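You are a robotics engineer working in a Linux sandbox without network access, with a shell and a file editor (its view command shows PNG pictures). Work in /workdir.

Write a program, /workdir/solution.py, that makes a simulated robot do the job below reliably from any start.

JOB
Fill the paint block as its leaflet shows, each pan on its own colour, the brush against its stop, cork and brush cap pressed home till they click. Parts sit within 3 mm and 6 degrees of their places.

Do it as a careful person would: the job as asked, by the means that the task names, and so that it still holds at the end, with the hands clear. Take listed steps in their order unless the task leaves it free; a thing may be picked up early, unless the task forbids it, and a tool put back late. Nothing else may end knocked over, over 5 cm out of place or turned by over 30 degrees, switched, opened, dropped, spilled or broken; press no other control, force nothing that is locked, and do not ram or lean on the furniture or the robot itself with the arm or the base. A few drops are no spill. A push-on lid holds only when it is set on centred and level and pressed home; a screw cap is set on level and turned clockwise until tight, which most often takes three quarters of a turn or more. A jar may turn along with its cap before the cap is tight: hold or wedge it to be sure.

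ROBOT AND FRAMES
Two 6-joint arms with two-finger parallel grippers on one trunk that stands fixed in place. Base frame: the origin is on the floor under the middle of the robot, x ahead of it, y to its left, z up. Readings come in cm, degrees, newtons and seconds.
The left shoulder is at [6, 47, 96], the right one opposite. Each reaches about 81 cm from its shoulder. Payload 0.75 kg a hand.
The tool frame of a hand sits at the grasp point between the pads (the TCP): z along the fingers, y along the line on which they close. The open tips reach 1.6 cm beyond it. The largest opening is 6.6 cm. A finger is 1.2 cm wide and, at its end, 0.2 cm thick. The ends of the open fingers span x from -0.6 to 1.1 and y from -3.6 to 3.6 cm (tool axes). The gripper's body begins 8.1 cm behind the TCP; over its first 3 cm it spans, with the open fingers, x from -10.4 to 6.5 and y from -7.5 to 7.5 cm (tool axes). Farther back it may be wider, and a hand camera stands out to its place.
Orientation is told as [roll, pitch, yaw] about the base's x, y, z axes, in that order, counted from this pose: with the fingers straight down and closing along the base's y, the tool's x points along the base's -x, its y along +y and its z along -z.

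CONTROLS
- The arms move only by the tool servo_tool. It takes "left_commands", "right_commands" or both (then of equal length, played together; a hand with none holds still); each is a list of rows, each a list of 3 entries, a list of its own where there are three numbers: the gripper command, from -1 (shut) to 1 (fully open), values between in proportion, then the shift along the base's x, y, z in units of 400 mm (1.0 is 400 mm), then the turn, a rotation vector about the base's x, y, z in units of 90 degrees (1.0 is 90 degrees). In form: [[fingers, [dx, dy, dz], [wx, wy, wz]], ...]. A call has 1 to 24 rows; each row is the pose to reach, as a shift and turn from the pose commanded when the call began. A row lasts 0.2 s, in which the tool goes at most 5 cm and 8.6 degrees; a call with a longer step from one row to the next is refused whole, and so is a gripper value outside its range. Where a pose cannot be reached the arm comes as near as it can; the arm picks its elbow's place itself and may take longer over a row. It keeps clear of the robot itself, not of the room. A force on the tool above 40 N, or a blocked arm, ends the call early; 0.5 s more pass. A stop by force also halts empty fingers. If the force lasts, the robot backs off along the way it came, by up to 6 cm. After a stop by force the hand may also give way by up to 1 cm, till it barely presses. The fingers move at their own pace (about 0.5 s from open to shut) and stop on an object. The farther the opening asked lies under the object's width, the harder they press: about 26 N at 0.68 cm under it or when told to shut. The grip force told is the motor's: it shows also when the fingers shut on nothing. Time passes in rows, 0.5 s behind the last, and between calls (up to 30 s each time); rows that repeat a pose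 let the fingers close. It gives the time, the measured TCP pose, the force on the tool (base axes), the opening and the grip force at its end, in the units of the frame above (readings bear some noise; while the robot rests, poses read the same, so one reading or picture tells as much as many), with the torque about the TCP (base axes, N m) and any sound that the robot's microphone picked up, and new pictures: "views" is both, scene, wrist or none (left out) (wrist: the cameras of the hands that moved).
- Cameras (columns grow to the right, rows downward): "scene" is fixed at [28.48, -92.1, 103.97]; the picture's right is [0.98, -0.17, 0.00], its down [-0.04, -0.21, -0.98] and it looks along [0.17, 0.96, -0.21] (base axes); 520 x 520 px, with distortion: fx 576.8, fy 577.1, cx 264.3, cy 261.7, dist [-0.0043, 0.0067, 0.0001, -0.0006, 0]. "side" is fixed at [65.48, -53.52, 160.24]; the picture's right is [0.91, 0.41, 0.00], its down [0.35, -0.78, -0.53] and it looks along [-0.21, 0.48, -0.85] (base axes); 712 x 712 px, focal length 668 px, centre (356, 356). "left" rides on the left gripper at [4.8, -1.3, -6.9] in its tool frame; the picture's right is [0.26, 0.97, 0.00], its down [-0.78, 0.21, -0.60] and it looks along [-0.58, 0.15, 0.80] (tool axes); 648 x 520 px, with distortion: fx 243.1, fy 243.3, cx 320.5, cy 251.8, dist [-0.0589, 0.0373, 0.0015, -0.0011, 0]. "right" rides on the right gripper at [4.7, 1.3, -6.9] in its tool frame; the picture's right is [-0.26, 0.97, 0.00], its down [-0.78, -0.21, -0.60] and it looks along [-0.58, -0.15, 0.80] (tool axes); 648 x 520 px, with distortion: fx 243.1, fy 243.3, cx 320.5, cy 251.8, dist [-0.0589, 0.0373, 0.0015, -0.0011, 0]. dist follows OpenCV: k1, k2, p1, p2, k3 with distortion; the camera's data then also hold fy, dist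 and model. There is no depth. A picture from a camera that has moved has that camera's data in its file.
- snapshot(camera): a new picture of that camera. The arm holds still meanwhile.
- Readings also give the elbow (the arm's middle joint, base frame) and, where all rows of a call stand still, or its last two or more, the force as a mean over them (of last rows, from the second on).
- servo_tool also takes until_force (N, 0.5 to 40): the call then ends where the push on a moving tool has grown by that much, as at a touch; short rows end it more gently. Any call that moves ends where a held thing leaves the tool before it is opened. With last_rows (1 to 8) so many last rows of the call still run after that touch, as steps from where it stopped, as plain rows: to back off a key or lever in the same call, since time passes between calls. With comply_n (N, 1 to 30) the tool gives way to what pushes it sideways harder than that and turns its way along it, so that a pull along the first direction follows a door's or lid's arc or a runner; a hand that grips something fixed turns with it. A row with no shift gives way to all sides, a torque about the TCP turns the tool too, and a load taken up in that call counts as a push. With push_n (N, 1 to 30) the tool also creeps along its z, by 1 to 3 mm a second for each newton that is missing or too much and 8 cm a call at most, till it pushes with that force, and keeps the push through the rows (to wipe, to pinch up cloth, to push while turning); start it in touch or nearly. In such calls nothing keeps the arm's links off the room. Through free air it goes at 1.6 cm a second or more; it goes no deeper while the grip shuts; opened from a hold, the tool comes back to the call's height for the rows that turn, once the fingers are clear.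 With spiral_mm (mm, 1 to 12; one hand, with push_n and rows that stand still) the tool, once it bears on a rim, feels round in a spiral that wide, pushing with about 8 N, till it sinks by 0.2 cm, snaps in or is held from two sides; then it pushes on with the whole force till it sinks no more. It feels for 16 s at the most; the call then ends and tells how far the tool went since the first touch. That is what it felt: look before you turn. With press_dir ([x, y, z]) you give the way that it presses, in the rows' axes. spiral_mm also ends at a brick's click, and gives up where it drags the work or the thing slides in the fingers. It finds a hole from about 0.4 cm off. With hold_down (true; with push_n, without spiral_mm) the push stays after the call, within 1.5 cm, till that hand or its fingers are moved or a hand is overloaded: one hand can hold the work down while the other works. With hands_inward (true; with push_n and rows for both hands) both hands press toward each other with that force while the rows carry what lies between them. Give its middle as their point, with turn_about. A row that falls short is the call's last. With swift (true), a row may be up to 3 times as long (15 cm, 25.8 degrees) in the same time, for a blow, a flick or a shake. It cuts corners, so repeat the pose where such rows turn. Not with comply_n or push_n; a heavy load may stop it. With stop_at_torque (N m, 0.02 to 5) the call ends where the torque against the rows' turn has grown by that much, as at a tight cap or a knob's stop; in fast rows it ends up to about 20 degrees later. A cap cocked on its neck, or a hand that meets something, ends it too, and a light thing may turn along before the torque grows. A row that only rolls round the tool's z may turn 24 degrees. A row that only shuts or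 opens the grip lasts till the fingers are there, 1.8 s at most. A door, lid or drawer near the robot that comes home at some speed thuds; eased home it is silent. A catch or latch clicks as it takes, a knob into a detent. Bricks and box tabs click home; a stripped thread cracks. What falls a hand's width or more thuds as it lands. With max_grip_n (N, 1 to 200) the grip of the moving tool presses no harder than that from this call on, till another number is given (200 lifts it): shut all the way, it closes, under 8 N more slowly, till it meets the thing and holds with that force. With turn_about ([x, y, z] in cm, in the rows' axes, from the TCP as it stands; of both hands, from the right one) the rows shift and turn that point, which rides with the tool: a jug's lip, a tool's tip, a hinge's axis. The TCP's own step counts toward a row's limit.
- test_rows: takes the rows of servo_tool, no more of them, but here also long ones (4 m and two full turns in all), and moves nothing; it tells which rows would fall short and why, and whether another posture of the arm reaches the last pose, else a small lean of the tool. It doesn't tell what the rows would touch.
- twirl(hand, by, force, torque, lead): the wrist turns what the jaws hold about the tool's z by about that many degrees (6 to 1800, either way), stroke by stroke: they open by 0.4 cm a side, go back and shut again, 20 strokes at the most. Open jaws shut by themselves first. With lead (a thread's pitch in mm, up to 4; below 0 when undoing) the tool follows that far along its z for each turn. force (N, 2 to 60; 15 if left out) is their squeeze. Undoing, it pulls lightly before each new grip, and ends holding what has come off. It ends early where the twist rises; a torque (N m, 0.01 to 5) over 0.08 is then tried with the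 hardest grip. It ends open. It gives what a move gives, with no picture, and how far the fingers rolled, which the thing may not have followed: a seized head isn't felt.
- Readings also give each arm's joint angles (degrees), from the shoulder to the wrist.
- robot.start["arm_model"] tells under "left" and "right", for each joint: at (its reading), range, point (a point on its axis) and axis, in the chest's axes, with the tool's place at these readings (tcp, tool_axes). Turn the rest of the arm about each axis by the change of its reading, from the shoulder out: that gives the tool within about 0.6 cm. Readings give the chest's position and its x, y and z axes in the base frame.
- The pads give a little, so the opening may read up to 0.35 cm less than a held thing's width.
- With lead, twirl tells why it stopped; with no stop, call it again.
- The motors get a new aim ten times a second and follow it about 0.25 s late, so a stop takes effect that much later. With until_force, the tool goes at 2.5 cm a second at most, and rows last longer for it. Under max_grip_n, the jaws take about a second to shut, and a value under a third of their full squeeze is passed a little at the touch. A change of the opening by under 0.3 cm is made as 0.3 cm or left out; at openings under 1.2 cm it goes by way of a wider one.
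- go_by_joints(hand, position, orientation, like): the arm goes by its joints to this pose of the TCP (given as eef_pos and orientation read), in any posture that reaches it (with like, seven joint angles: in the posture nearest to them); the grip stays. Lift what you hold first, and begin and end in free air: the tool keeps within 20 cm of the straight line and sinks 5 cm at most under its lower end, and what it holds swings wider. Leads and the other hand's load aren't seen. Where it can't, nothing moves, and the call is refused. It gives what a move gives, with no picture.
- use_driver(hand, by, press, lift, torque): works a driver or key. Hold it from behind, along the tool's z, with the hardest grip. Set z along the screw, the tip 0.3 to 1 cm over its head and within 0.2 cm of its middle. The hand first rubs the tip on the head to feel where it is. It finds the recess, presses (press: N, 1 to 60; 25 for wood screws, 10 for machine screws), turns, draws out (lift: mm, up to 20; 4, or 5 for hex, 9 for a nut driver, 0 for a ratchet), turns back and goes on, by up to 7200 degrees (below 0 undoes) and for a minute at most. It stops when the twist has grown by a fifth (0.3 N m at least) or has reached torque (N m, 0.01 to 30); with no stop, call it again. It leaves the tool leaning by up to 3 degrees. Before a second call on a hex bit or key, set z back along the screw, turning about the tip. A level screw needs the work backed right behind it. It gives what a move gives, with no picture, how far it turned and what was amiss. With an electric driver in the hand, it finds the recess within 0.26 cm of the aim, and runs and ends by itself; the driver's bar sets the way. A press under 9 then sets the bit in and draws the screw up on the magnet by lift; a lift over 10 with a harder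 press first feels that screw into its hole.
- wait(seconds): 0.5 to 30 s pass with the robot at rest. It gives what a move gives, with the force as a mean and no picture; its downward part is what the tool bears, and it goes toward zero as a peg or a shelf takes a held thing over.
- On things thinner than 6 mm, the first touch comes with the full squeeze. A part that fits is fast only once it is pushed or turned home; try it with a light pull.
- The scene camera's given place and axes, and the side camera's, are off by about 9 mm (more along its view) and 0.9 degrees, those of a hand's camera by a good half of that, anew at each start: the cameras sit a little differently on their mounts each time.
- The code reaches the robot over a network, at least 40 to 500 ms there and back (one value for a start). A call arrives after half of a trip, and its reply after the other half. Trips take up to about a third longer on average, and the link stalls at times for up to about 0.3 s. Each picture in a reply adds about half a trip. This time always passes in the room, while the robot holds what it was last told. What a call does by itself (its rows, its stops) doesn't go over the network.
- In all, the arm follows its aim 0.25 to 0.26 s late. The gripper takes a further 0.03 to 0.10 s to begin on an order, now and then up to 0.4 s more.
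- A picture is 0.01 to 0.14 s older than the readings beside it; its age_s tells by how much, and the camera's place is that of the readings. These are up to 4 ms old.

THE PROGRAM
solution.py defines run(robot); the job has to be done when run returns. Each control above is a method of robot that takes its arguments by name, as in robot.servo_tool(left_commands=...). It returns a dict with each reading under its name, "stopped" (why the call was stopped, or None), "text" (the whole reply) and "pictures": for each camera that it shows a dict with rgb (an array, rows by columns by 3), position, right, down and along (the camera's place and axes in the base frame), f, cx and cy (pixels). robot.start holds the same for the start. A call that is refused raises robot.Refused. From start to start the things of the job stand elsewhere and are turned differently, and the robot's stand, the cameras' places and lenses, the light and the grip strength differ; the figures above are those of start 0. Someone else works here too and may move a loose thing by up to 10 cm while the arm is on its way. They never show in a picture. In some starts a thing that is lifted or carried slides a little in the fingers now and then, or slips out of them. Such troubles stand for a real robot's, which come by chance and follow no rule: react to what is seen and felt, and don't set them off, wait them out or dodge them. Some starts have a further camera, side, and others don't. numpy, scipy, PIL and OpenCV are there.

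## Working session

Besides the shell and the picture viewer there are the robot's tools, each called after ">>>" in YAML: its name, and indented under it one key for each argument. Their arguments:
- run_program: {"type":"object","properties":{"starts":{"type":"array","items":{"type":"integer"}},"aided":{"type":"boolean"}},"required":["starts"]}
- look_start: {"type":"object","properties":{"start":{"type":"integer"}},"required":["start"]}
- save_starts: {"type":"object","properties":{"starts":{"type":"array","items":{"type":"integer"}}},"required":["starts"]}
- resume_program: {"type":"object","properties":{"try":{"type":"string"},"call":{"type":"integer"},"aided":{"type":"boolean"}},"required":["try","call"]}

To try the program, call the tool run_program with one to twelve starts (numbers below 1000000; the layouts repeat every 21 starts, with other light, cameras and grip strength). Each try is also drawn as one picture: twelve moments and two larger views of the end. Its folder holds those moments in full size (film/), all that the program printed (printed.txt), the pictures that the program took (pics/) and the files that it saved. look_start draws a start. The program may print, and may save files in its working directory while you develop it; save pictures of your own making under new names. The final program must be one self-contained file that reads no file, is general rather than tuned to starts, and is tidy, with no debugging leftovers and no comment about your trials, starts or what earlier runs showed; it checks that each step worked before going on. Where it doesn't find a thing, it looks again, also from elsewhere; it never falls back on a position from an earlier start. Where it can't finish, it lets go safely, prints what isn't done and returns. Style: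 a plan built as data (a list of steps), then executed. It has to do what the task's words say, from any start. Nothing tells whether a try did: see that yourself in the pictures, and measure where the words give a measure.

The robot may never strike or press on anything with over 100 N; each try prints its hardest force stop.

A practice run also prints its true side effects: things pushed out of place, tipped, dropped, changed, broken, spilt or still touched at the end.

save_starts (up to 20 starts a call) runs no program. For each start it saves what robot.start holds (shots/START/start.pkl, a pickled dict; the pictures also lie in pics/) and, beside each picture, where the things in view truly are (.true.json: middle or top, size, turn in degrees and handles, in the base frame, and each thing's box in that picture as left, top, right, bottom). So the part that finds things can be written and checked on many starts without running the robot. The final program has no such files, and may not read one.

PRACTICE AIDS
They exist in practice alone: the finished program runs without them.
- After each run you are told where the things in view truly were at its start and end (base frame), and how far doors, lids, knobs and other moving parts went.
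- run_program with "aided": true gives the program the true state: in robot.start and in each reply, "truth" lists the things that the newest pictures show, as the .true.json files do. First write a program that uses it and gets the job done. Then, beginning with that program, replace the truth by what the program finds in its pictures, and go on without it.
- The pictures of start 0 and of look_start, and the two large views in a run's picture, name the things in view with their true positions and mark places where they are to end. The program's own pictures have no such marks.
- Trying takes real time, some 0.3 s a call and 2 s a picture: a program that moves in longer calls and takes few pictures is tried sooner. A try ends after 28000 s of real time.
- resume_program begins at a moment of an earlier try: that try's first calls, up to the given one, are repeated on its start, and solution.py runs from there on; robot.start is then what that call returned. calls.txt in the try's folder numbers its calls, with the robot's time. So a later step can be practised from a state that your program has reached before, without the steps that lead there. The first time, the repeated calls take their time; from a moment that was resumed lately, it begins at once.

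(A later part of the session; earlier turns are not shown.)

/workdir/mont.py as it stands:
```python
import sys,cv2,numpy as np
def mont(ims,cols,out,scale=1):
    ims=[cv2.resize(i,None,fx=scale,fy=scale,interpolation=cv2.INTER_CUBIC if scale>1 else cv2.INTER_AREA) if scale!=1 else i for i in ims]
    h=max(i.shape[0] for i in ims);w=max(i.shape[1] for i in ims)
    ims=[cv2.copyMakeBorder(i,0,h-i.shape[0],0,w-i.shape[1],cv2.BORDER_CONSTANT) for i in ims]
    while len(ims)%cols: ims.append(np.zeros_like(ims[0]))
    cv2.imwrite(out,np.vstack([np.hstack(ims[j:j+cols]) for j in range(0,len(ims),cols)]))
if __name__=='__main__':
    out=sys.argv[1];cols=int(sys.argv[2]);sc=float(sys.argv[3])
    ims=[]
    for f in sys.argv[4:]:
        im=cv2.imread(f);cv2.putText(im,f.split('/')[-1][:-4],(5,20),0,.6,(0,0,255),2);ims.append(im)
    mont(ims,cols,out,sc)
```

View /workdir/my/a.png

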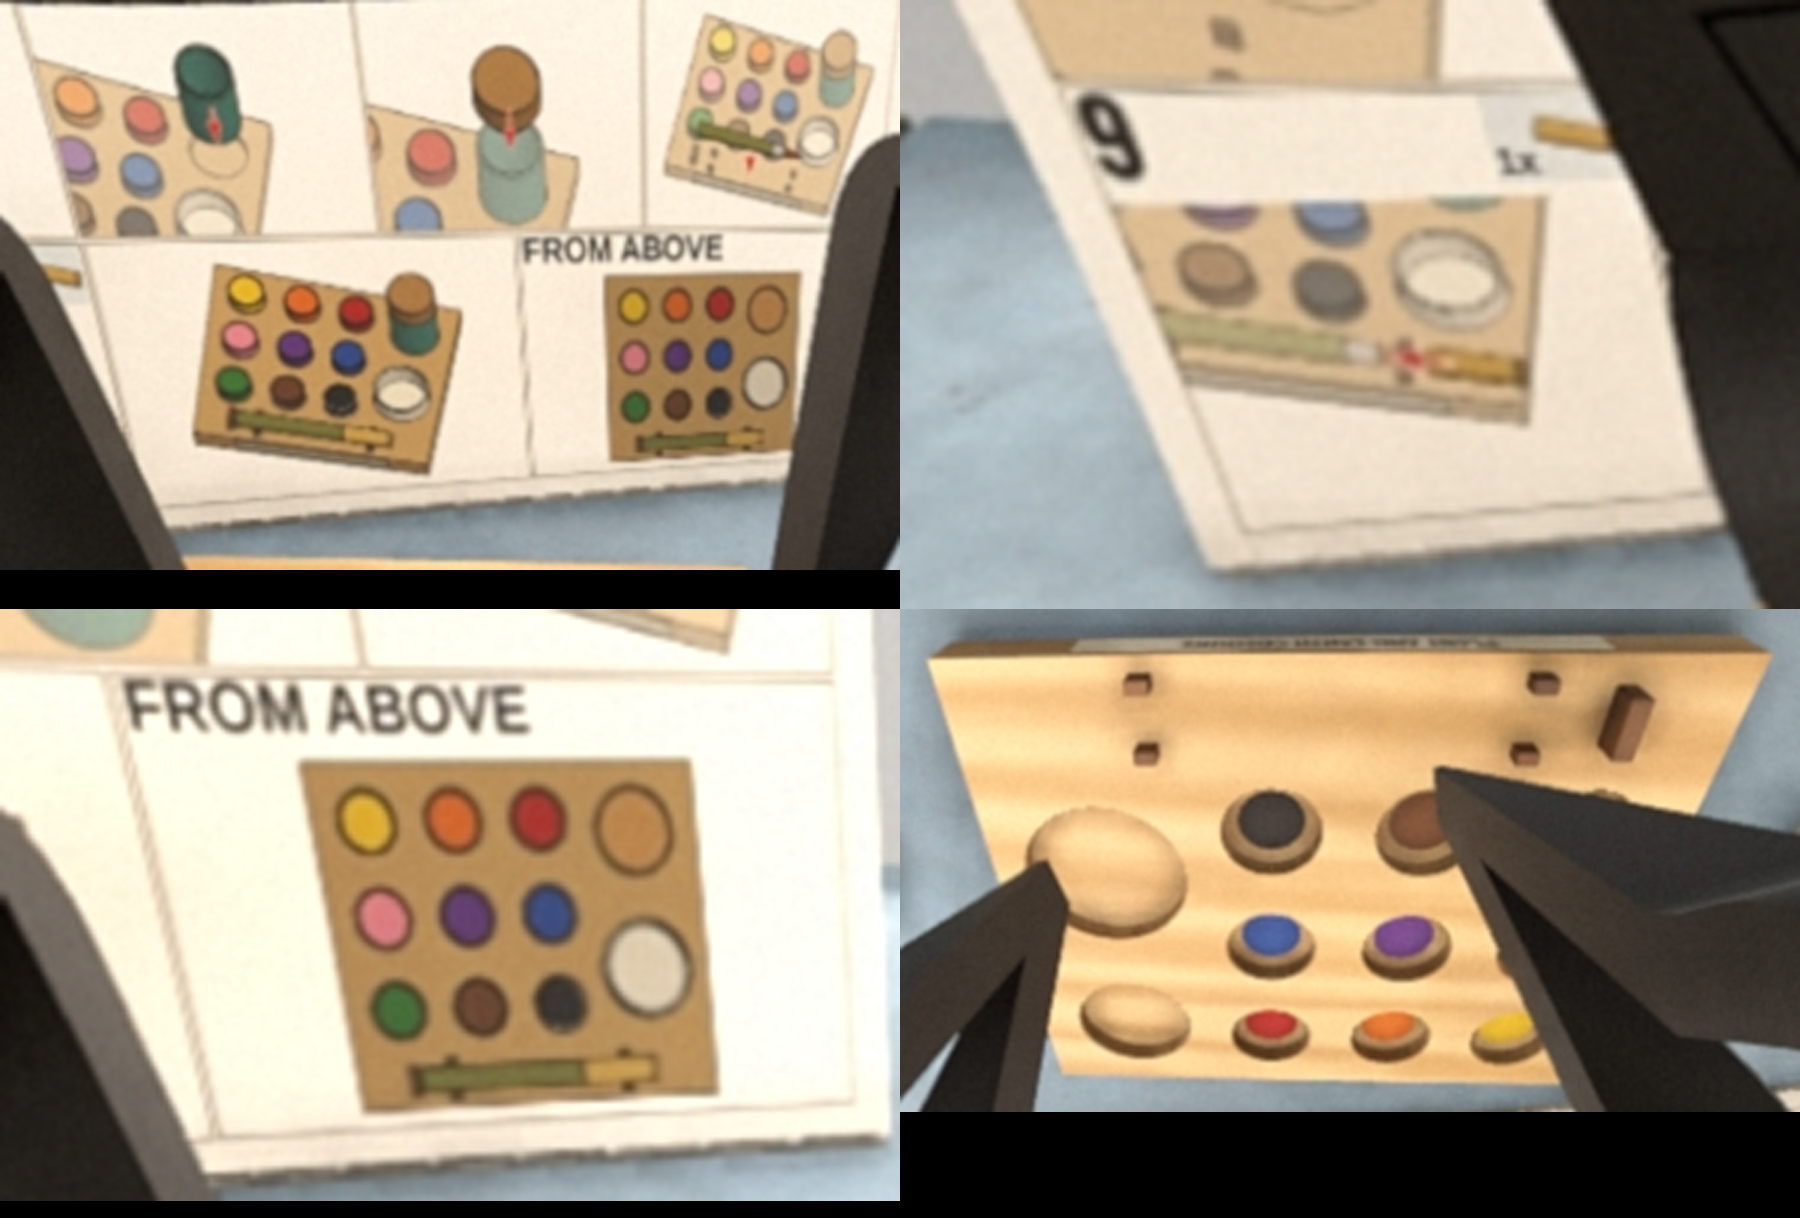

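View /workdir/runs/003_start0/film.png

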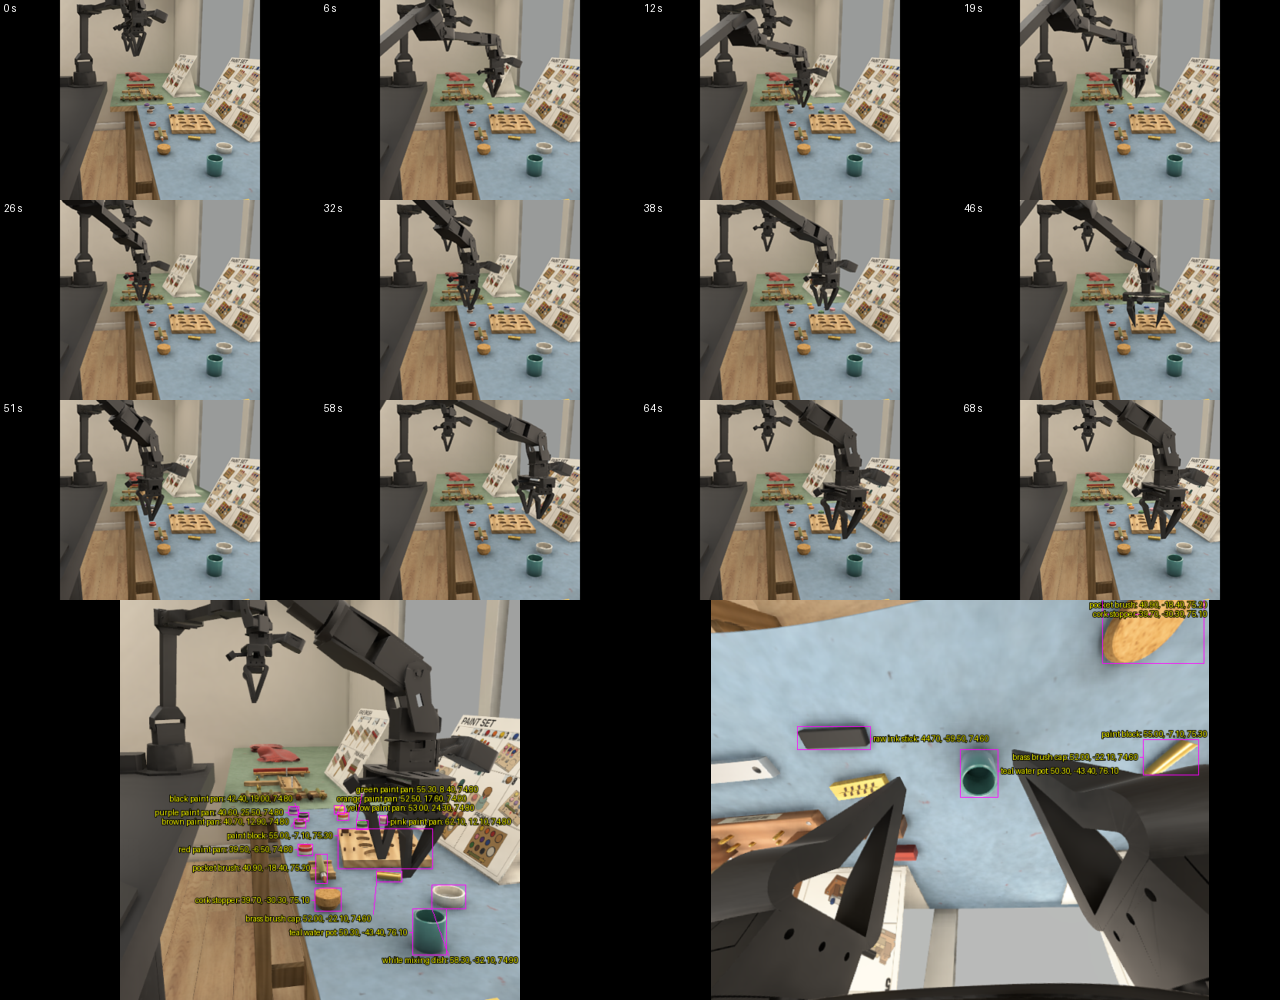

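```bash
cd /workdir; cat > dev.py <<'EOF'
import numpy as np, cv2, pickle
from scipy.spatial.transform import Rotation as Rot
from scipy.optimize import least_squares
from scipy.ndimage import map_coordinates
np.set_printoptions(precision=3,suppress=True,linewidth=160)
R0=np.diag([-1.,1,-1])
def rot_of(o): return Rot.from_euler('xyz',o,degrees=True).as_matrix()@R0
def T_of(R,p):
    T=np.eye(4);T[:3,:3]=R;T[:3,3]=p;return T
def exp6(x): return T_of(Rot.from_rotvec(x[3:6]).as_matrix(),x[:3])
def log6(T): return np.r_[T[:3,3],Rot.from_matrix(T[:3,:3]).as_rotvec()]
def deg6(T): return np.r_[T[:3,3],Rot.from_matrix(T[:3,:3]).as_rotvec(degrees=True)]
inv=np.linalg.inv
def ap(T,P): return np.asarray(P)@T[:3,:3].T+T[:3,3]
def camT(p):
    R=np.array([p['right'],p['down'],p['along']]).T
    U,_,V=np.linalg.svd(R);return T_of(U@V,p['position'])
def proj(p,Pc):
    x=Pc[...,0]/Pc[...,2];y=Pc[...,1]/Pc[...,2]
    k1,k2,p1,p2,k3=p.get('dist',np.zeros(5))
    r2=x*x+y*y;s=1+r2*(k1+r2*(k2+r2*k3))
    xd=x*s+2*p1*x*y+p2*(r2+2*x*x);yd=y*s+p1*(r2+2*y*y)+2*p2*x*y
    return np.stack([p['f']*xd+p['cx'],p.get('fy',p['f'])*yd+p['cy']],-1)
def K_of(p): return np.array([[p['f'],0,p['cx']],[0,p.get('fy',p['f']),p['cy']],[0,0,1]])
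def rays(p,uv):
    xy=cv2.undistortPointsIter(np.asarray(uv,float).reshape(-1,1,2),K_of(p),np.array(p.get('dist',np.zeros(5)),float),None,None,(3,30,1e-9)).reshape(-1,2)
    return np.c_[xy,np.ones(len(xy))]
def toolT(r,side): return T_of(rot_of(r[side+'_orientation']),r[side+'_eef_pos'])
def rz(d): return Rot.from_euler('z',d,degrees=True).as_matrix()
def circle(c,r,z,n=40):
    a=np.arange(n)*2*np.pi/n
    return np.c_[c[0]+r*np.cos(a),c[1]+r*np.sin(a),np.full(n,z)],np.c_[-np.sin(a),np.cos(a),0*a]
def ortho(p,Twc,z,x0,x1,y0,y1,res):
    xs=np.arange(x0,x1,res);ys=np.arange(y1,y0,-res)
    X,Y=np.meshgrid(xs,ys);P=np.stack([X,Y,np.full(X.shape,z)],-1)
    uv=proj(p,ap(inv(Twc),P)).astype(np.float32)
    return cv2.remap(p['rgb'],uv[...,0],uv[...,1],cv2.INTER_CUBIC)[:,:,::-1].copy()
EOF
cat > e1.py <<'EOF'
from dev import *
from mont import mont
st,log=pickle.load(open('runs/003_start0/log.pkl','rb'))
p=log[2]['pictures']['right']
# rough corner picks
obj=np.array([[10,-8.2,0],[-10,-8.2,0]],float)
p=log[1]['pictures']['right']
im=p['rgb'][:,:,::-1]
cv2.imwrite('my/a.png',cv2.resize(im[120:300,220:510],None,fx=5,fy=5,interpolation=cv2.INTER_CUBIC))
print(deg6(inv(toolT(log[1],'right'))@camT(p)))
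for r in log[::3]: print(deg6(inv(toolT(r,'right'))@camT(r['pictures']['right'])))
print(deg6(inv(toolT(st,'left'))@camT(st['pictures']['left'])))
EOF
python3 e1.py
```

```text
[  4.779   1.231  -6.858 -25.727 -33.386 100.756]
[  4.794   1.283  -6.908 -25.749 -33.416 100.75 ]
[  4.758   1.292  -6.905 -25.597 -33.388 100.753]
[  4.77    1.304  -6.875 -25.711 -33.367 100.78 ]
[  4.808   1.235  -6.861 -25.662 -33.397 100.744]
[  4.769   1.285  -6.866 -25.725 -33.382 100.823]
[  4.784   1.236  -6.878 -25.701 -33.409 100.805]
[  4.774   1.268  -6.864 -25.74  -33.395 100.787]
[  4.744   1.27   -6.884 -25.609 -33.39  100.774]
[  4.618  -1.183  -6.935 -31.126 -24.01   72.436]
```

View /workdir/my/a.png

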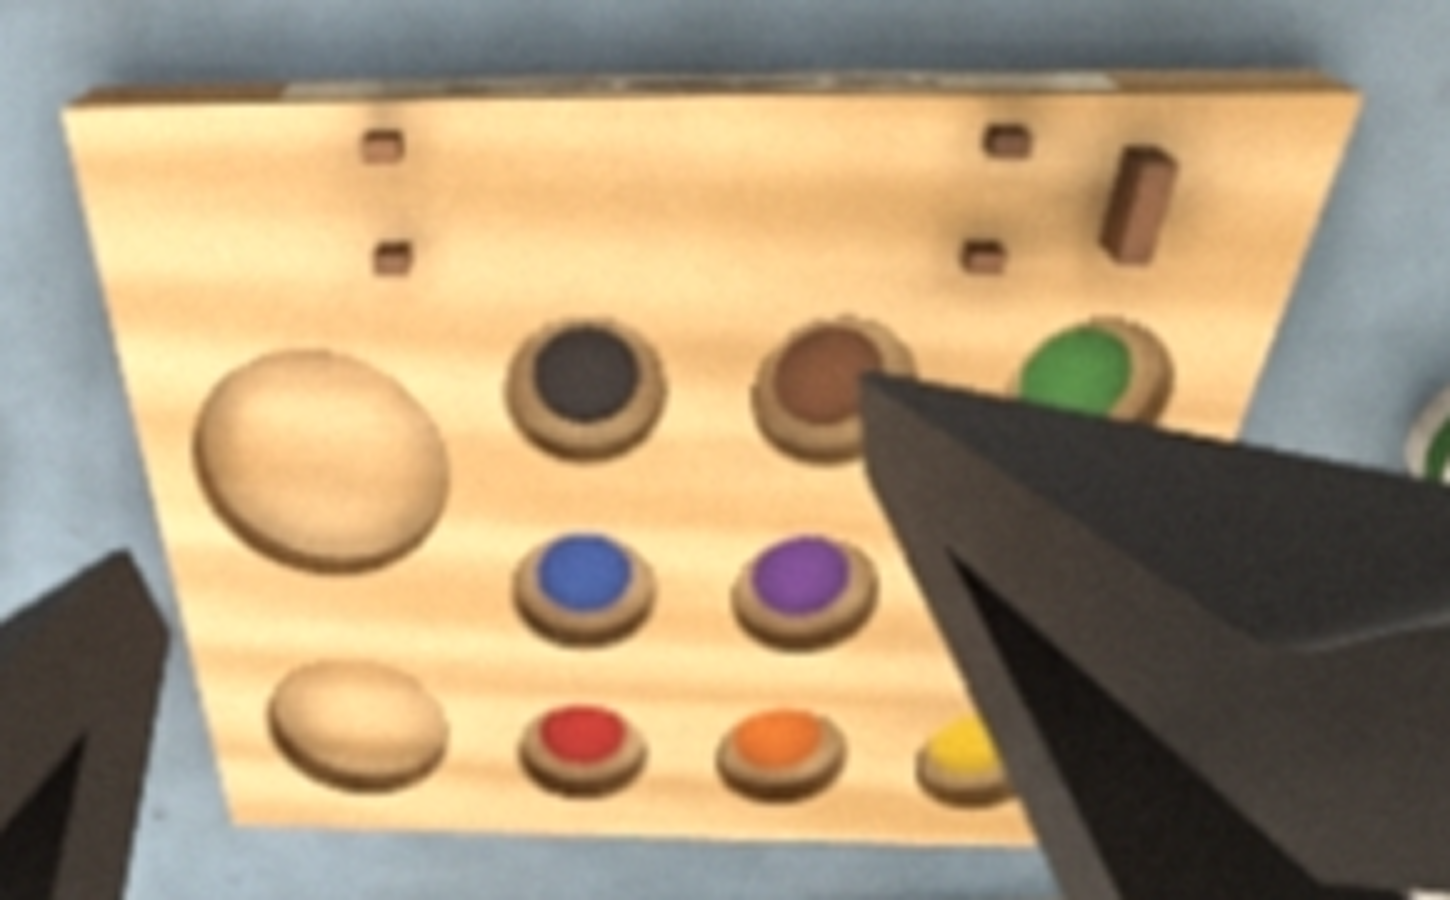

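```bash
cd /workdir; cat > e2.py <<'EOF'
from dev import *
from mont import mont
st,log=pickle.load(open('runs/003_start0/log.pkl','rb'))
p=log[1]['pictures']['right']
Twb=T_of(rz(-98),[55,-7.1,75.6])
Tcb0=inv(camT(p))@Twb
obj=np.array([[10,-8.2,0],[-10,-8.2,0],[10,8.2,0]],float)
uv=(np.array([[62,108],[1362,93],[232,822]])+.5)/5-.5+[220,120]
f=lambda x:np.r_[(proj(p,ap(Tcb0@exp6(x),obj))-uv).ravel(),x*1e-3]
x=least_squares(f,np.zeros(6)).x
print(deg6(exp6(x)))
Tcb=Tcb0@exp6(x)
im=ortho(p,inv(Tcb),0,-11,11,-9,9,0.02)
for g in range(-10,11,2):
    cv2.line(im,(int((g+11)*50),0),(int((g+11)*50),900),(255,0,0),1);cv2.line(im,(0,int((9-g)*50)),(1100,int((9-g)*50)),(255,0,0),1)
cv2.imwrite('my/a.png',im)
pickle.dump(Tcb,open('my/Tcb1.pkl','wb'))
EOF
python3 e2.py
```

```text
[ 0.601  0.139 -0.856  0.515  9.272 -4.015]
```

View /workdir/my/a.png

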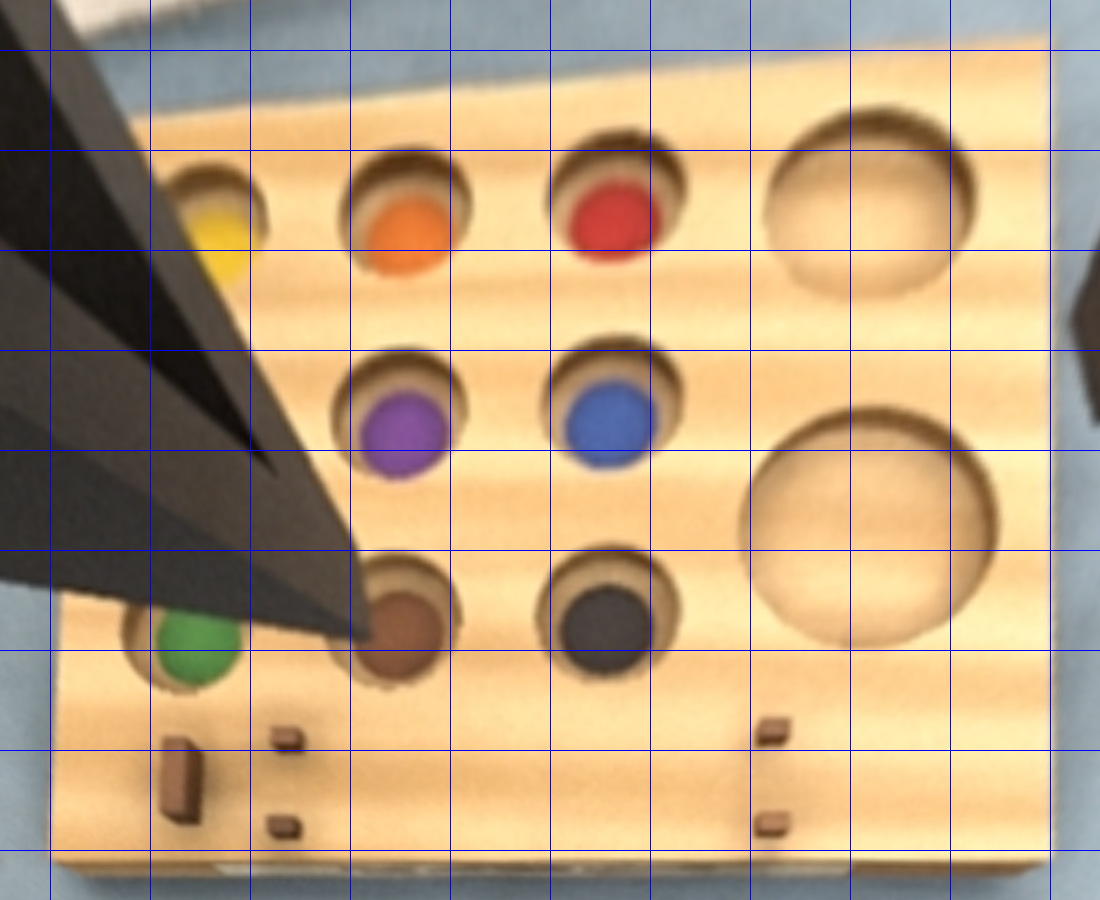

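```bash
cd /workdir; cat > e3.py <<'EOF'
from dev import *
from mont import mont
st,log=pickle.load(open('runs/003_start0/log.pkl','rb'))
names=['x0','px','y0','py','rw','rd','dd','potx','poty','potr','dishx','dishy','dishr','th']
P0=dict(x0=-7.4,px=4.4,y0=-3.4,py=4.4,rw=1.5,rd=1.0,dd=.7,potx=6.5,poty=5.1,potr=2.15,dishx=6.5,dishy=-1.4,dishr=2.55,th=1.6)
def model(P):
    pts=[];tan=[];kind=[]
    def add(a,k):pts.append(a[0]);tan.append(a[1]);kind.extend([k]*len(a[0]))
    for i in range(3):
        for j in range(3):
            c=(P['x0']+i*P['px'],P['y0']+j*P['py'])
            add(circle(c,P['rw'],0,32),1);add(circle(c,P['rd'],-P['dd'],24),2)
    add(circle((P['potx'],P['poty']),P['potr'],0,48),3);add(circle((P['dishx'],P['dishy']),P['dishr'],0,48),3)
    C=np.array([[-10,-8.2,0],[10,-8.2,0],[10,8.2,0],[-10,8.2,0]])
    for k in range(4):
        a,b=C[k],C[(k+1)%4];t=np.linspace(.03,.97,40)[:,None]
        add((a+(b-a)*t,np.tile((b-a)/np.linalg.norm(b-a),(40,1))),4)
    return np.vstack(pts),np.vstack(tan),np.array(kind)
def measure(p,Tcb,P,rng):
    X,Tn,kind=model(P)
    uv=proj(p,ap(Tcb,X));t=proj(p,ap(Tcb,X+1e-3*Tn))-uv;t/=np.linalg.norm(t,axis=1)[:,None];n=np.c_[t[:,1],-t[:,0]]
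    s=np.arange(-rng-1,rng+1.01,.25)
    q=uv[:,None]+n[:,None]*s[None,:,None]
    img=p['rgb'].astype(np.float32)
    v=np.stack([map_coordinates(img[...,c],[q[...,1],q[...,0]],order=3,mode='nearest') for c in range(3)],-1)
    g=np.linalg.norm(v[:,4:]-v[:,:-4],axis=-1);ss=s[2:-2]
    k=(g*np.exp(-.5*(ss/rng)**2*.5)).argmax(1);k=np.clip(k,1,len(ss)-2);I=np.arange(len(k))
    a,b,c=g[I,k-1],g[I,k],g[I,k+1]
    off=ss[k]+.25*np.clip(.5*(a-c)/(a-2*b+c-1e-9),-1,1)
    dark=cv2.morphologyEx((img.max(2)<110).astype(np.uint8),cv2.MORPH_CLOSE,np.ones((3,3)))
    nl,lab,stt,_=cv2.connectedComponentsWithStats(cv2.morphologyEx(dark,cv2.MORPH_OPEN,np.ones((3,3))));fm=cv2.dilate(np.isin(lab,[i for i in range(1,nl) if stt[i,4]>6000]).astype(np.uint8),np.ones((9,9)))
    ok=(b>15)&(b>=a)&(b>=c)&(uv[:,0]>5)&(uv[:,0]<642)&(uv[:,1]>5)&(uv[:,1]<514)
    ok&=fm[np.clip(uv[:,1].astype(int),0,519),np.clip(uv[:,0].astype(int),0,647)]==0
    cam=inv(Tcb)[:3,3]
    # disc visibility
    hit=X+(cam-X)*((0-X[:,2])/(cam[2]-X[:,2]))[:,None]
    cen=np.c_[P['x0']+np.round((X[:,0]-P['x0'])/P['px'])*P['px'],P['y0']+np.round((X[:,1]-P['y0'])/P['py'])*P['py']]
    ok&=~((kind==2)&(np.linalg.norm(hit[:,:2]-cen,axis=1)>P['rw']-.25))
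    out=np.c_[Tn[:,1],-Tn[:,0]]
    facing=((cam-X)[:,:2]*out).sum(1)/(cam[2])
    ok&=~((kind%2==1)&(facing>-.1))
    return ok,uv+n*off[:,None],n
if __name__=='__main__':
    p=log[1]['pictures']['right']
    Twb=T_of(rz(-98),[55,-7.1,75.6])
    Tcb0=inv(camT(p))@Twb
    obj=np.array([[10,-8.2,0],[-10,-8.2,0],[10,8.2,0],[1.4,-3.4,0],[1.4,1,0],[1.4,5.4,0],[-3,1,0],[-3,5.4,0]],float)
    uv=(np.array([[62,108],[1362,93],[232,822],[585,390],[584,590],[583,750],[805,592],[782,755]])+.5)/5-.5+[220,120]
    r=least_squares(lambda x:(proj(p,ap(Tcb0@exp6(x),obj))-uv).ravel(),np.zeros(6));print(r.fun,deg6(exp6(r.x)))
    E=inv(camT(p))@Twb@exp6(r.x)@inv(Twb)@camT(p)  # correction in camera frame
    idx=[0,1,2,3,4,5,6,7,8,9]
    pics=[log[i]['pictures']['right'] for i in idx]
    Ts=[E@inv(camT(q))@Twb for q in pics]
    P=dict(P0)
    for it,rng in enumerate([8,8,6,5,4,3,3,2,2,1.5,1.5]):
        M=[measure(q,T,P,rng) for q,T in zip(pics,Ts)]
        free=it>=4
        def f(x):
            Q={k:P[k]+(x[i] if free else 0) for i,k in enumerate(names)}
            X=model(Q)[0];o=[x[:len(names)]*.01]
            for j,(q,T,(ok,m,n)) in enumerate(zip(pics,Ts,M)):
                d=x[len(names)+6*j:][:6]
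                o.append(((proj(q,ap(T@exp6(d),X[ok]))-m[ok])*n[ok]).sum(1))
            return np.concatenate(o)
        r=least_squares(f,np.zeros(len(names)+6*len(pics)),loss='cauchy',f_scale=rng/5,max_nfev=15)
        if free:P={k:P[k]+r.x[i] for i,k in enumerate(names)}
        Ts=[T@exp6(r.x[len(names)+6*j:][:6]) for j,T in enumerate(Ts)]
        print(it,np.median(abs(r.fun)))
    print({k:round(v,3) for k,v in P.items()})
    ims=[]
    for q,T,i in zip(pics,Ts,idx):
        Twc=Twb@inv(T);Tr=camT(q)
        tool=toolT(log[i],'right');Ttc=inv(tool)@Tr
        print(i,'cam frame err',deg6(inv(tool)@Twc@inv(Ttc)),'world',(Twc@inv(Ttc))[:3,3]-tool[:3,3],Rot.from_matrix(Twc[:3,:3]@Tr[:3,:3].T).as_rotvec(degrees=True),log[i]['right_joint angles'])
        im=ortho(q,inv(T),0,-11,11,-9,9,0.04)
        X,_,k=model(P)
        for x in X[k!=2]: cv2.circle(im,(int(round((x[0]+11)*25)),int(round((9-x[1])*25))),1,(255,0,0),-1)
        ims.append(im)
    mont(ims[:9],3,'my/a.png')
    pickle.dump((P,idx,Ts),open('my/fit1.pkl','wb'))
EOF
time python3 e3.py
```

```text
[-0.826  0.243 -0.508  0.682 -0.05  -0.366  0.07  -1.265  0.189 -0.599  0.276  0.062  0.659  0.349  0.611  0.737] [ 0.363  0.18  -1.178 -2.237  4.805 -4.855]
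0 0.8261584596585829
1 0.7395696130590991
2 0.6194921347237647
3 0.5626753558614881
4 0.10756426324003054
5 0.08843392823537448
6 0.08670681974450217
7 0.07556484532686657
8 0.07620077372529047
9 0.07098494397908287
10 0.07130113349214513
{'x0': np.float64(-7.187), 'px': np.float64(4.392), 'y0': np.float64(-3.212), 'py': np.float64(4.384), 'rw': np.float64(1.429), 'rd': np.float64(0.972), 'dd': np.float64(0.682), 'potx': np.float64(6.586), 'poty': np.float64(4.971), 'potr': np.float64(2.036), 'dishx': np.float64(6.586), 'dishy': np.float64(-1.616), 'dishr': np.float64(2.444), 'th': np.float64(1.6)}
0 cam frame err [ 1.047  0.011 -0.179  3.911 -1.74  -3.808] world [-1.044  0.018  0.193] [-3.866 -1.68   3.88 ] [43.1, 57.5, 0.0, 15.3, 0.1, 108.1, 43.3]
1 cam frame err [ 0.652  0.228 -0.879  3.291 -2.612 -5.064] world [-0.632  0.246  0.889] [-3.179 -2.509  5.186] [43.0, 52.8, 0.0, 40.1, 0.1, 88.8, 43.0]
2 cam frame err [ 0.653  0.216 -0.85   3.277 -2.592 -5.054] world [-0.634  0.234  0.86 ] [-3.164 -2.489  5.176] [43.0, 52.7, 0.0, 40.2, 0.1, 88.8, 43.0]
3 cam frame err [ 0.65   0.183 -0.839  3.238 -2.634 -5.101] world [-0.632  0.199  0.849] [-3.134 -2.539  5.212] [43.0, 52.7, 0.0, 40.2, 0.1, 88.8, 43.0]
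4 cam frame err [ 0.679  0.217 -0.896  3.266 -2.482 -5.65 ] world [-0.678  0.215  0.897] [-3.27  -2.496  5.641] [43.0, 53.3, 0.0, 47.2, 0.1, 79.4, 43.0]
5 cam frame err [ 0.669  0.159 -0.813  3.008 -2.81  -5.575] world [-0.668  0.156  0.814] [-2.988 -2.821  5.58 ] [49.2, 55.5, 0.0, 43.5, 0.1, 81.1, 49.0]
6 cam frame err [ 0.541  0.1   -0.875  3.071 -2.301 -6.474] world [-0.522  0.117  0.885] [-2.942 -2.177  6.576] [41.9, 39.8, 0.0, 75.6, 0.1, 66.2, 42.0]
7 cam frame err [ 0.821 -0.079 -0.106  4.118 -1.422 -3.283] world [-0.765 -0.082  0.315] [-3.123 -1.427  4.239] [41.1, 64.2, 0.0, 16.5, 10.4, 110.6, 43.5]
8 cam frame err [ 0.694  0.044 -0.917  3.766  0.346 -5.404] world [-0.492 -0.443  0.941] [-2.729 -2.325  5.537] [44.0, 47.5, 0.0, 50.1, 0.8, 84.5, -0.7]
9 cam frame err [ 0.835  0.88   0.078  3.177 -6.958 -5.945] world [ 0.025  1.211 -0.107] [-7.102 -2.569  6.068] [44.5, 46.7, 0.0, 51.0, -0.6, 83.6, 89.2]
real	0m24.345s
user	0m34.040s
sys	0m0.336s
```

View /workdir/my/a.png

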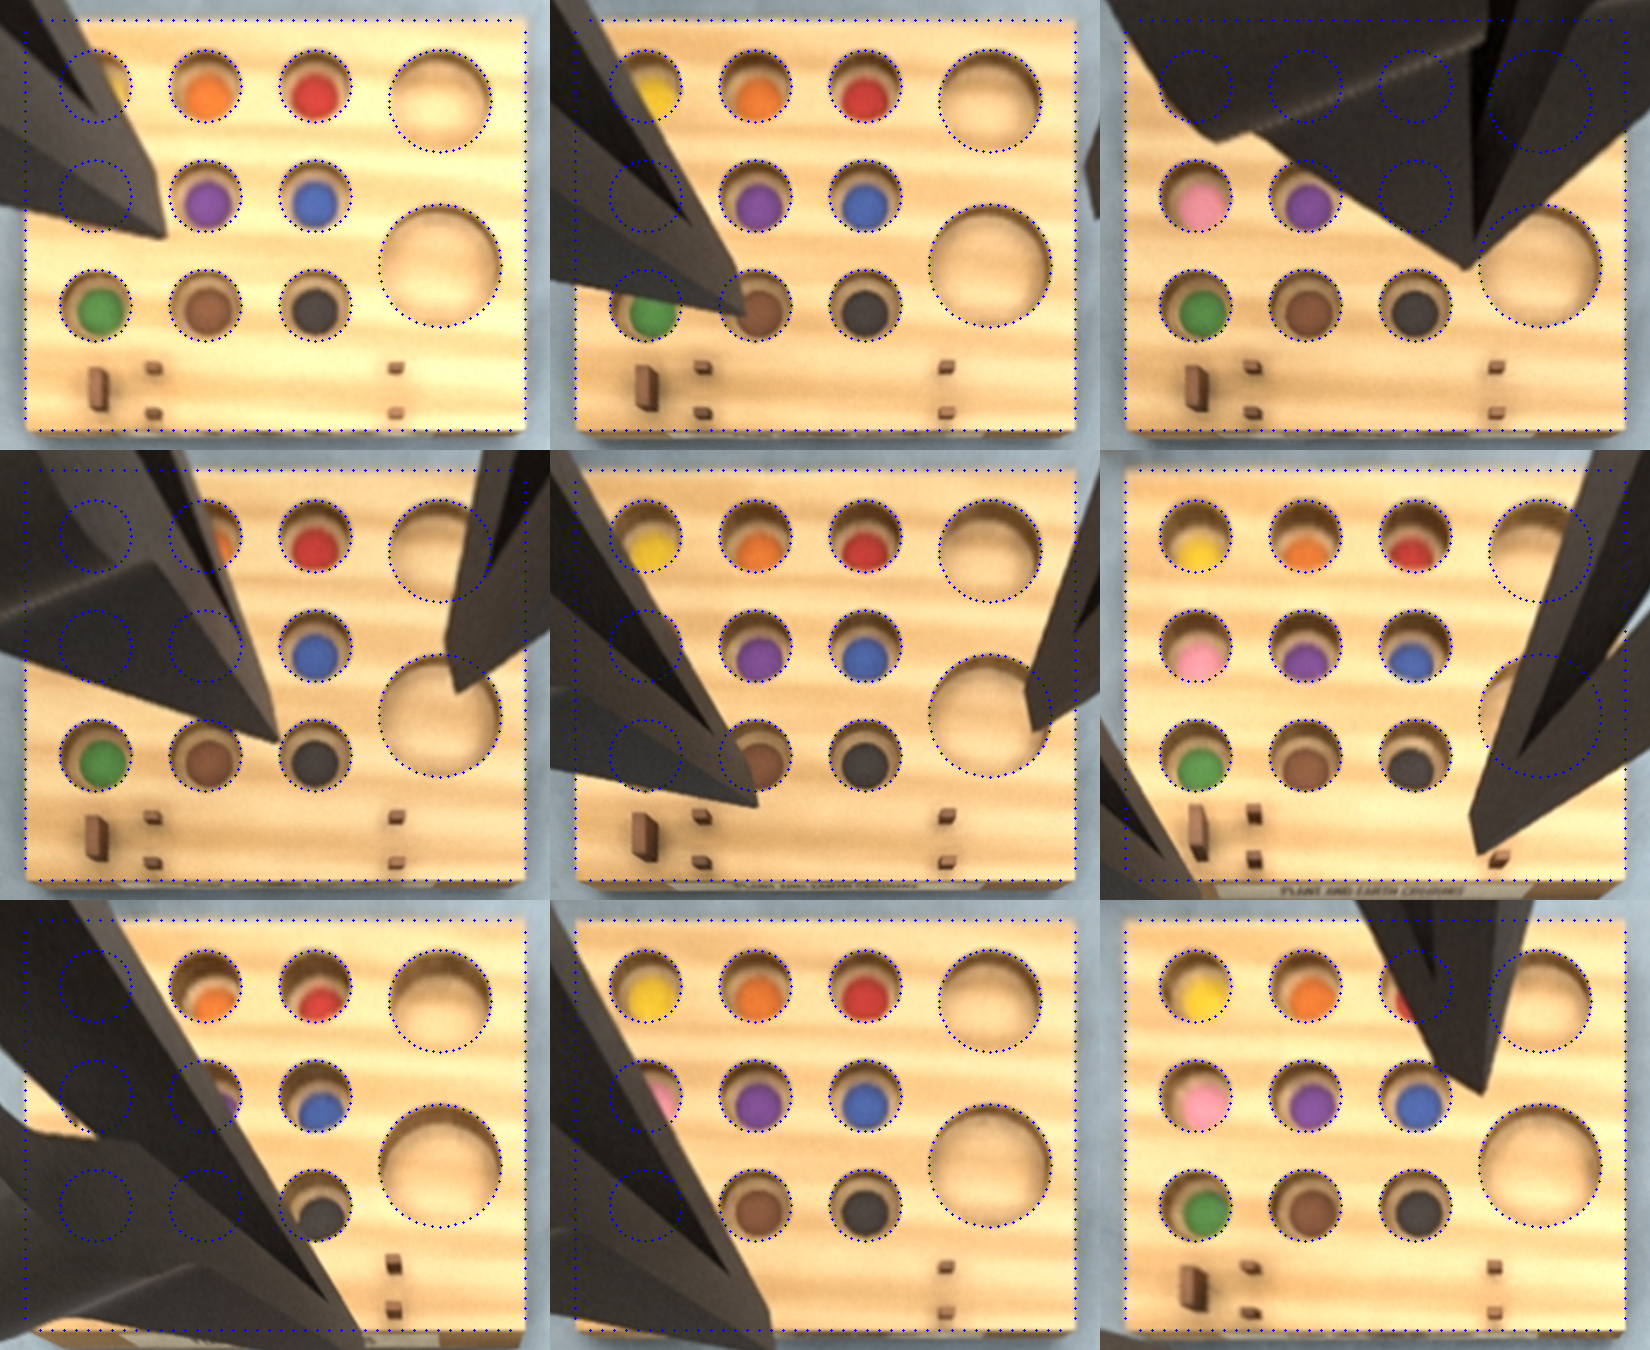

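```bash
cd /workdir
cat > e4.py <<'EOF'
from dev import *
import json,glob
from mont import mont
for side in('left','right'):
    ims=[];A=[]
    for i in range(40):
        s=pickle.load(open(f'shots/{i}/start.pkl','rb'));p=s['pictures'][side]
        A.append(deg6(inv(toolT(s,side))@camT(p)))
        if i<8: ims.append(p['rgb'][170:290,210:450,::-1].copy())
    A=np.array(A);print(side,A.mean(0),A.std(0))
    mont(ims,4,f'my/{side}.png',2)
cv2.imwrite('my/a.png',np.vstack([cv2.imread('my/left.png'),cv2.imread('my/right.png')]))
def tilt(r,z=77,D=59.8):
    for t in range(0,90):
        a=np.radians(t)
        if np.hypot(r-20*np.sin(a),z+20*np.cos(a)-96)<D:return t
    return 99
W=[(x,y) for y in(5.6,1.2,-3.2) for x in(1.6,-2.8,-7.2)]+[(6.6,-1.6),(6.6,5),(-2,-6.6),(6,-6.6)]
for i in range(21):
    th={t['name']:t for f in glob.glob(f'shots/{i}/pics/*.true.json') for t in json.load(open(f))['things']}
    b=th['paint block'];P=ap(T_of(rz(b['yaw']),b['centre']),np.c_[W,np.zeros(len(W))])
    print(i,' '.join('%2d/%2d'%(tilt(np.hypot(x-6,y-47)),tilt(np.hypot(x-6,y+47))) for x,y,_ in P), '| pick max',max(min(tilt(np.hypot(t['centre'][0]-6,t['centre'][1]-s),75.5) for s in(47,-47)) for n,t in th.items() if 'block' not in n))
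EOF
python3 e4.py
```

```text
left [  4.779  -1.212  -6.945 -31.164 -23.965  72.429] [0.112 0.089 0.034 0.066 0.056 0.053]
right [  4.789   1.263  -6.92  -25.684 -33.357 100.79 ] [0.035 0.023 0.028 0.063 0.062 0.051]
0 99/19 56/28 43/39 51/ 9 39/19 30/29 37/ 1 27/10 19/21 59/ 0 99/ 8 21/ 2 40/ 0 | pick max 19
1 48/41 37/55 28/99 34/29 25/40 17/55 24/19 15/29  6/41 40/13 66/28  9/20 26/ 3 | pick max 17
2 36/39 28/54 22/99 24/29 17/41 10/60 13/20  6/32  0/46 27/12 46/25  0/24 14/ 4 | pick max 17
3 53/48 41/67 31/99 39/34 28/46 20/64 28/23 18/33 10/45 45/17 99/34 12/24 31/ 7 | pick max 19
4 44/60 33/99 24/99 31/42 22/56 14/99 21/30 12/40  4/55 37/23 59/42  7/30 24/13 | pick max 14
5 99/43 53/56 40/99 51/30 38/40 28/53 38/19 27/28 18/38 61/14 99/31 21/18 42/ 3 | pick max 29
6 99/28 62/37 46/49 60/17 44/25 33/35 43/ 7 32/15 22/25 99/ 1 99/17 26/ 7 48/ 0 | pick max 22
7 99/29 99/37 53/47 99/17 52/25 39/33 54/ 6 39/14 28/22 99/ 3 99/20 33/ 5 66/ 0 | pick max 27
8 99/26 99/33 55/41 99/14 58/20 41/28 67/ 3 44/ 9 31/16 99/ 0 99/18 39/ 0 99/ 0 | pick max 38
9 99/24 48/31 35/40 51/12 36/19 25/27 40/ 1 27/ 9 16/17 72/ 0 99/15 23/ 0 48/ 0 | pick max 12
10 99/ 9 99/15 99/22 99/ 0 99/ 4 62/11 99/ 0 68/ 0 45/ 1 99/ 0 99/ 1 56/ 0 99/ 0 | pick max 41
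11 18/12 14/ 1 10/ 0 31/ 7 26/ 0 23/ 0 47/ 3 41/ 0 37/ 0 48/18 26/25 59/ 0 99/13 | pick max 26
12 48/40 37/53 28/99 35/28 25/38 17/52 24/18 15/28  7/39 41/12 69/27 10/19 28/ 2 | pick max 5
13 99/23 66/30 46/38 99/11 47/18 34/26 52/ 0 36/ 7 25/15 99/ 0 99/14 32/ 0 65/ 0 | pick max 28
14 48/ 3 70/13 99/23 35/11 48/21 99/32 25/21 36/30 51/42 17/ 7 33/ 0 27/37  8/20 | pick max 27
15 99/25 99/34 60/46 99/15 54/23 41/33 52/ 5 39/14 29/23 99/ 0 99/15 32/ 5 57/ 0 | pick max 37
16 99/18 99/25 99/32 99/ 7 99/13 69/21 99/ 0 73/ 3 47/11 99/ 0 99/10 57/ 0 99/ 0 | pick max 21
17 46/42 34/54 25/99 34/29 24/39 15/52 24/18 14/27  5/38 41/13 67/30 10/18 29/ 3 | pick max 28
18 22/ 8 34/15 49/23 15/19 26/26 39/35  8/31 19/39 32/49  0/19  9/ 2 12/49  0/34 | pick max 18
19 37/19 28/30 21/43 25/11 17/21 10/33 15/ 3  7/14  0/25 29/ 0 48/ 7  1/ 7 17/ 0 | pick max 5
20 99/24 56/32 42/43 56/13 41/21 30/31 42/ 3 30/11 20/20 99/ 0 99/14 24/ 3 47/ 0 | pick max 23
```

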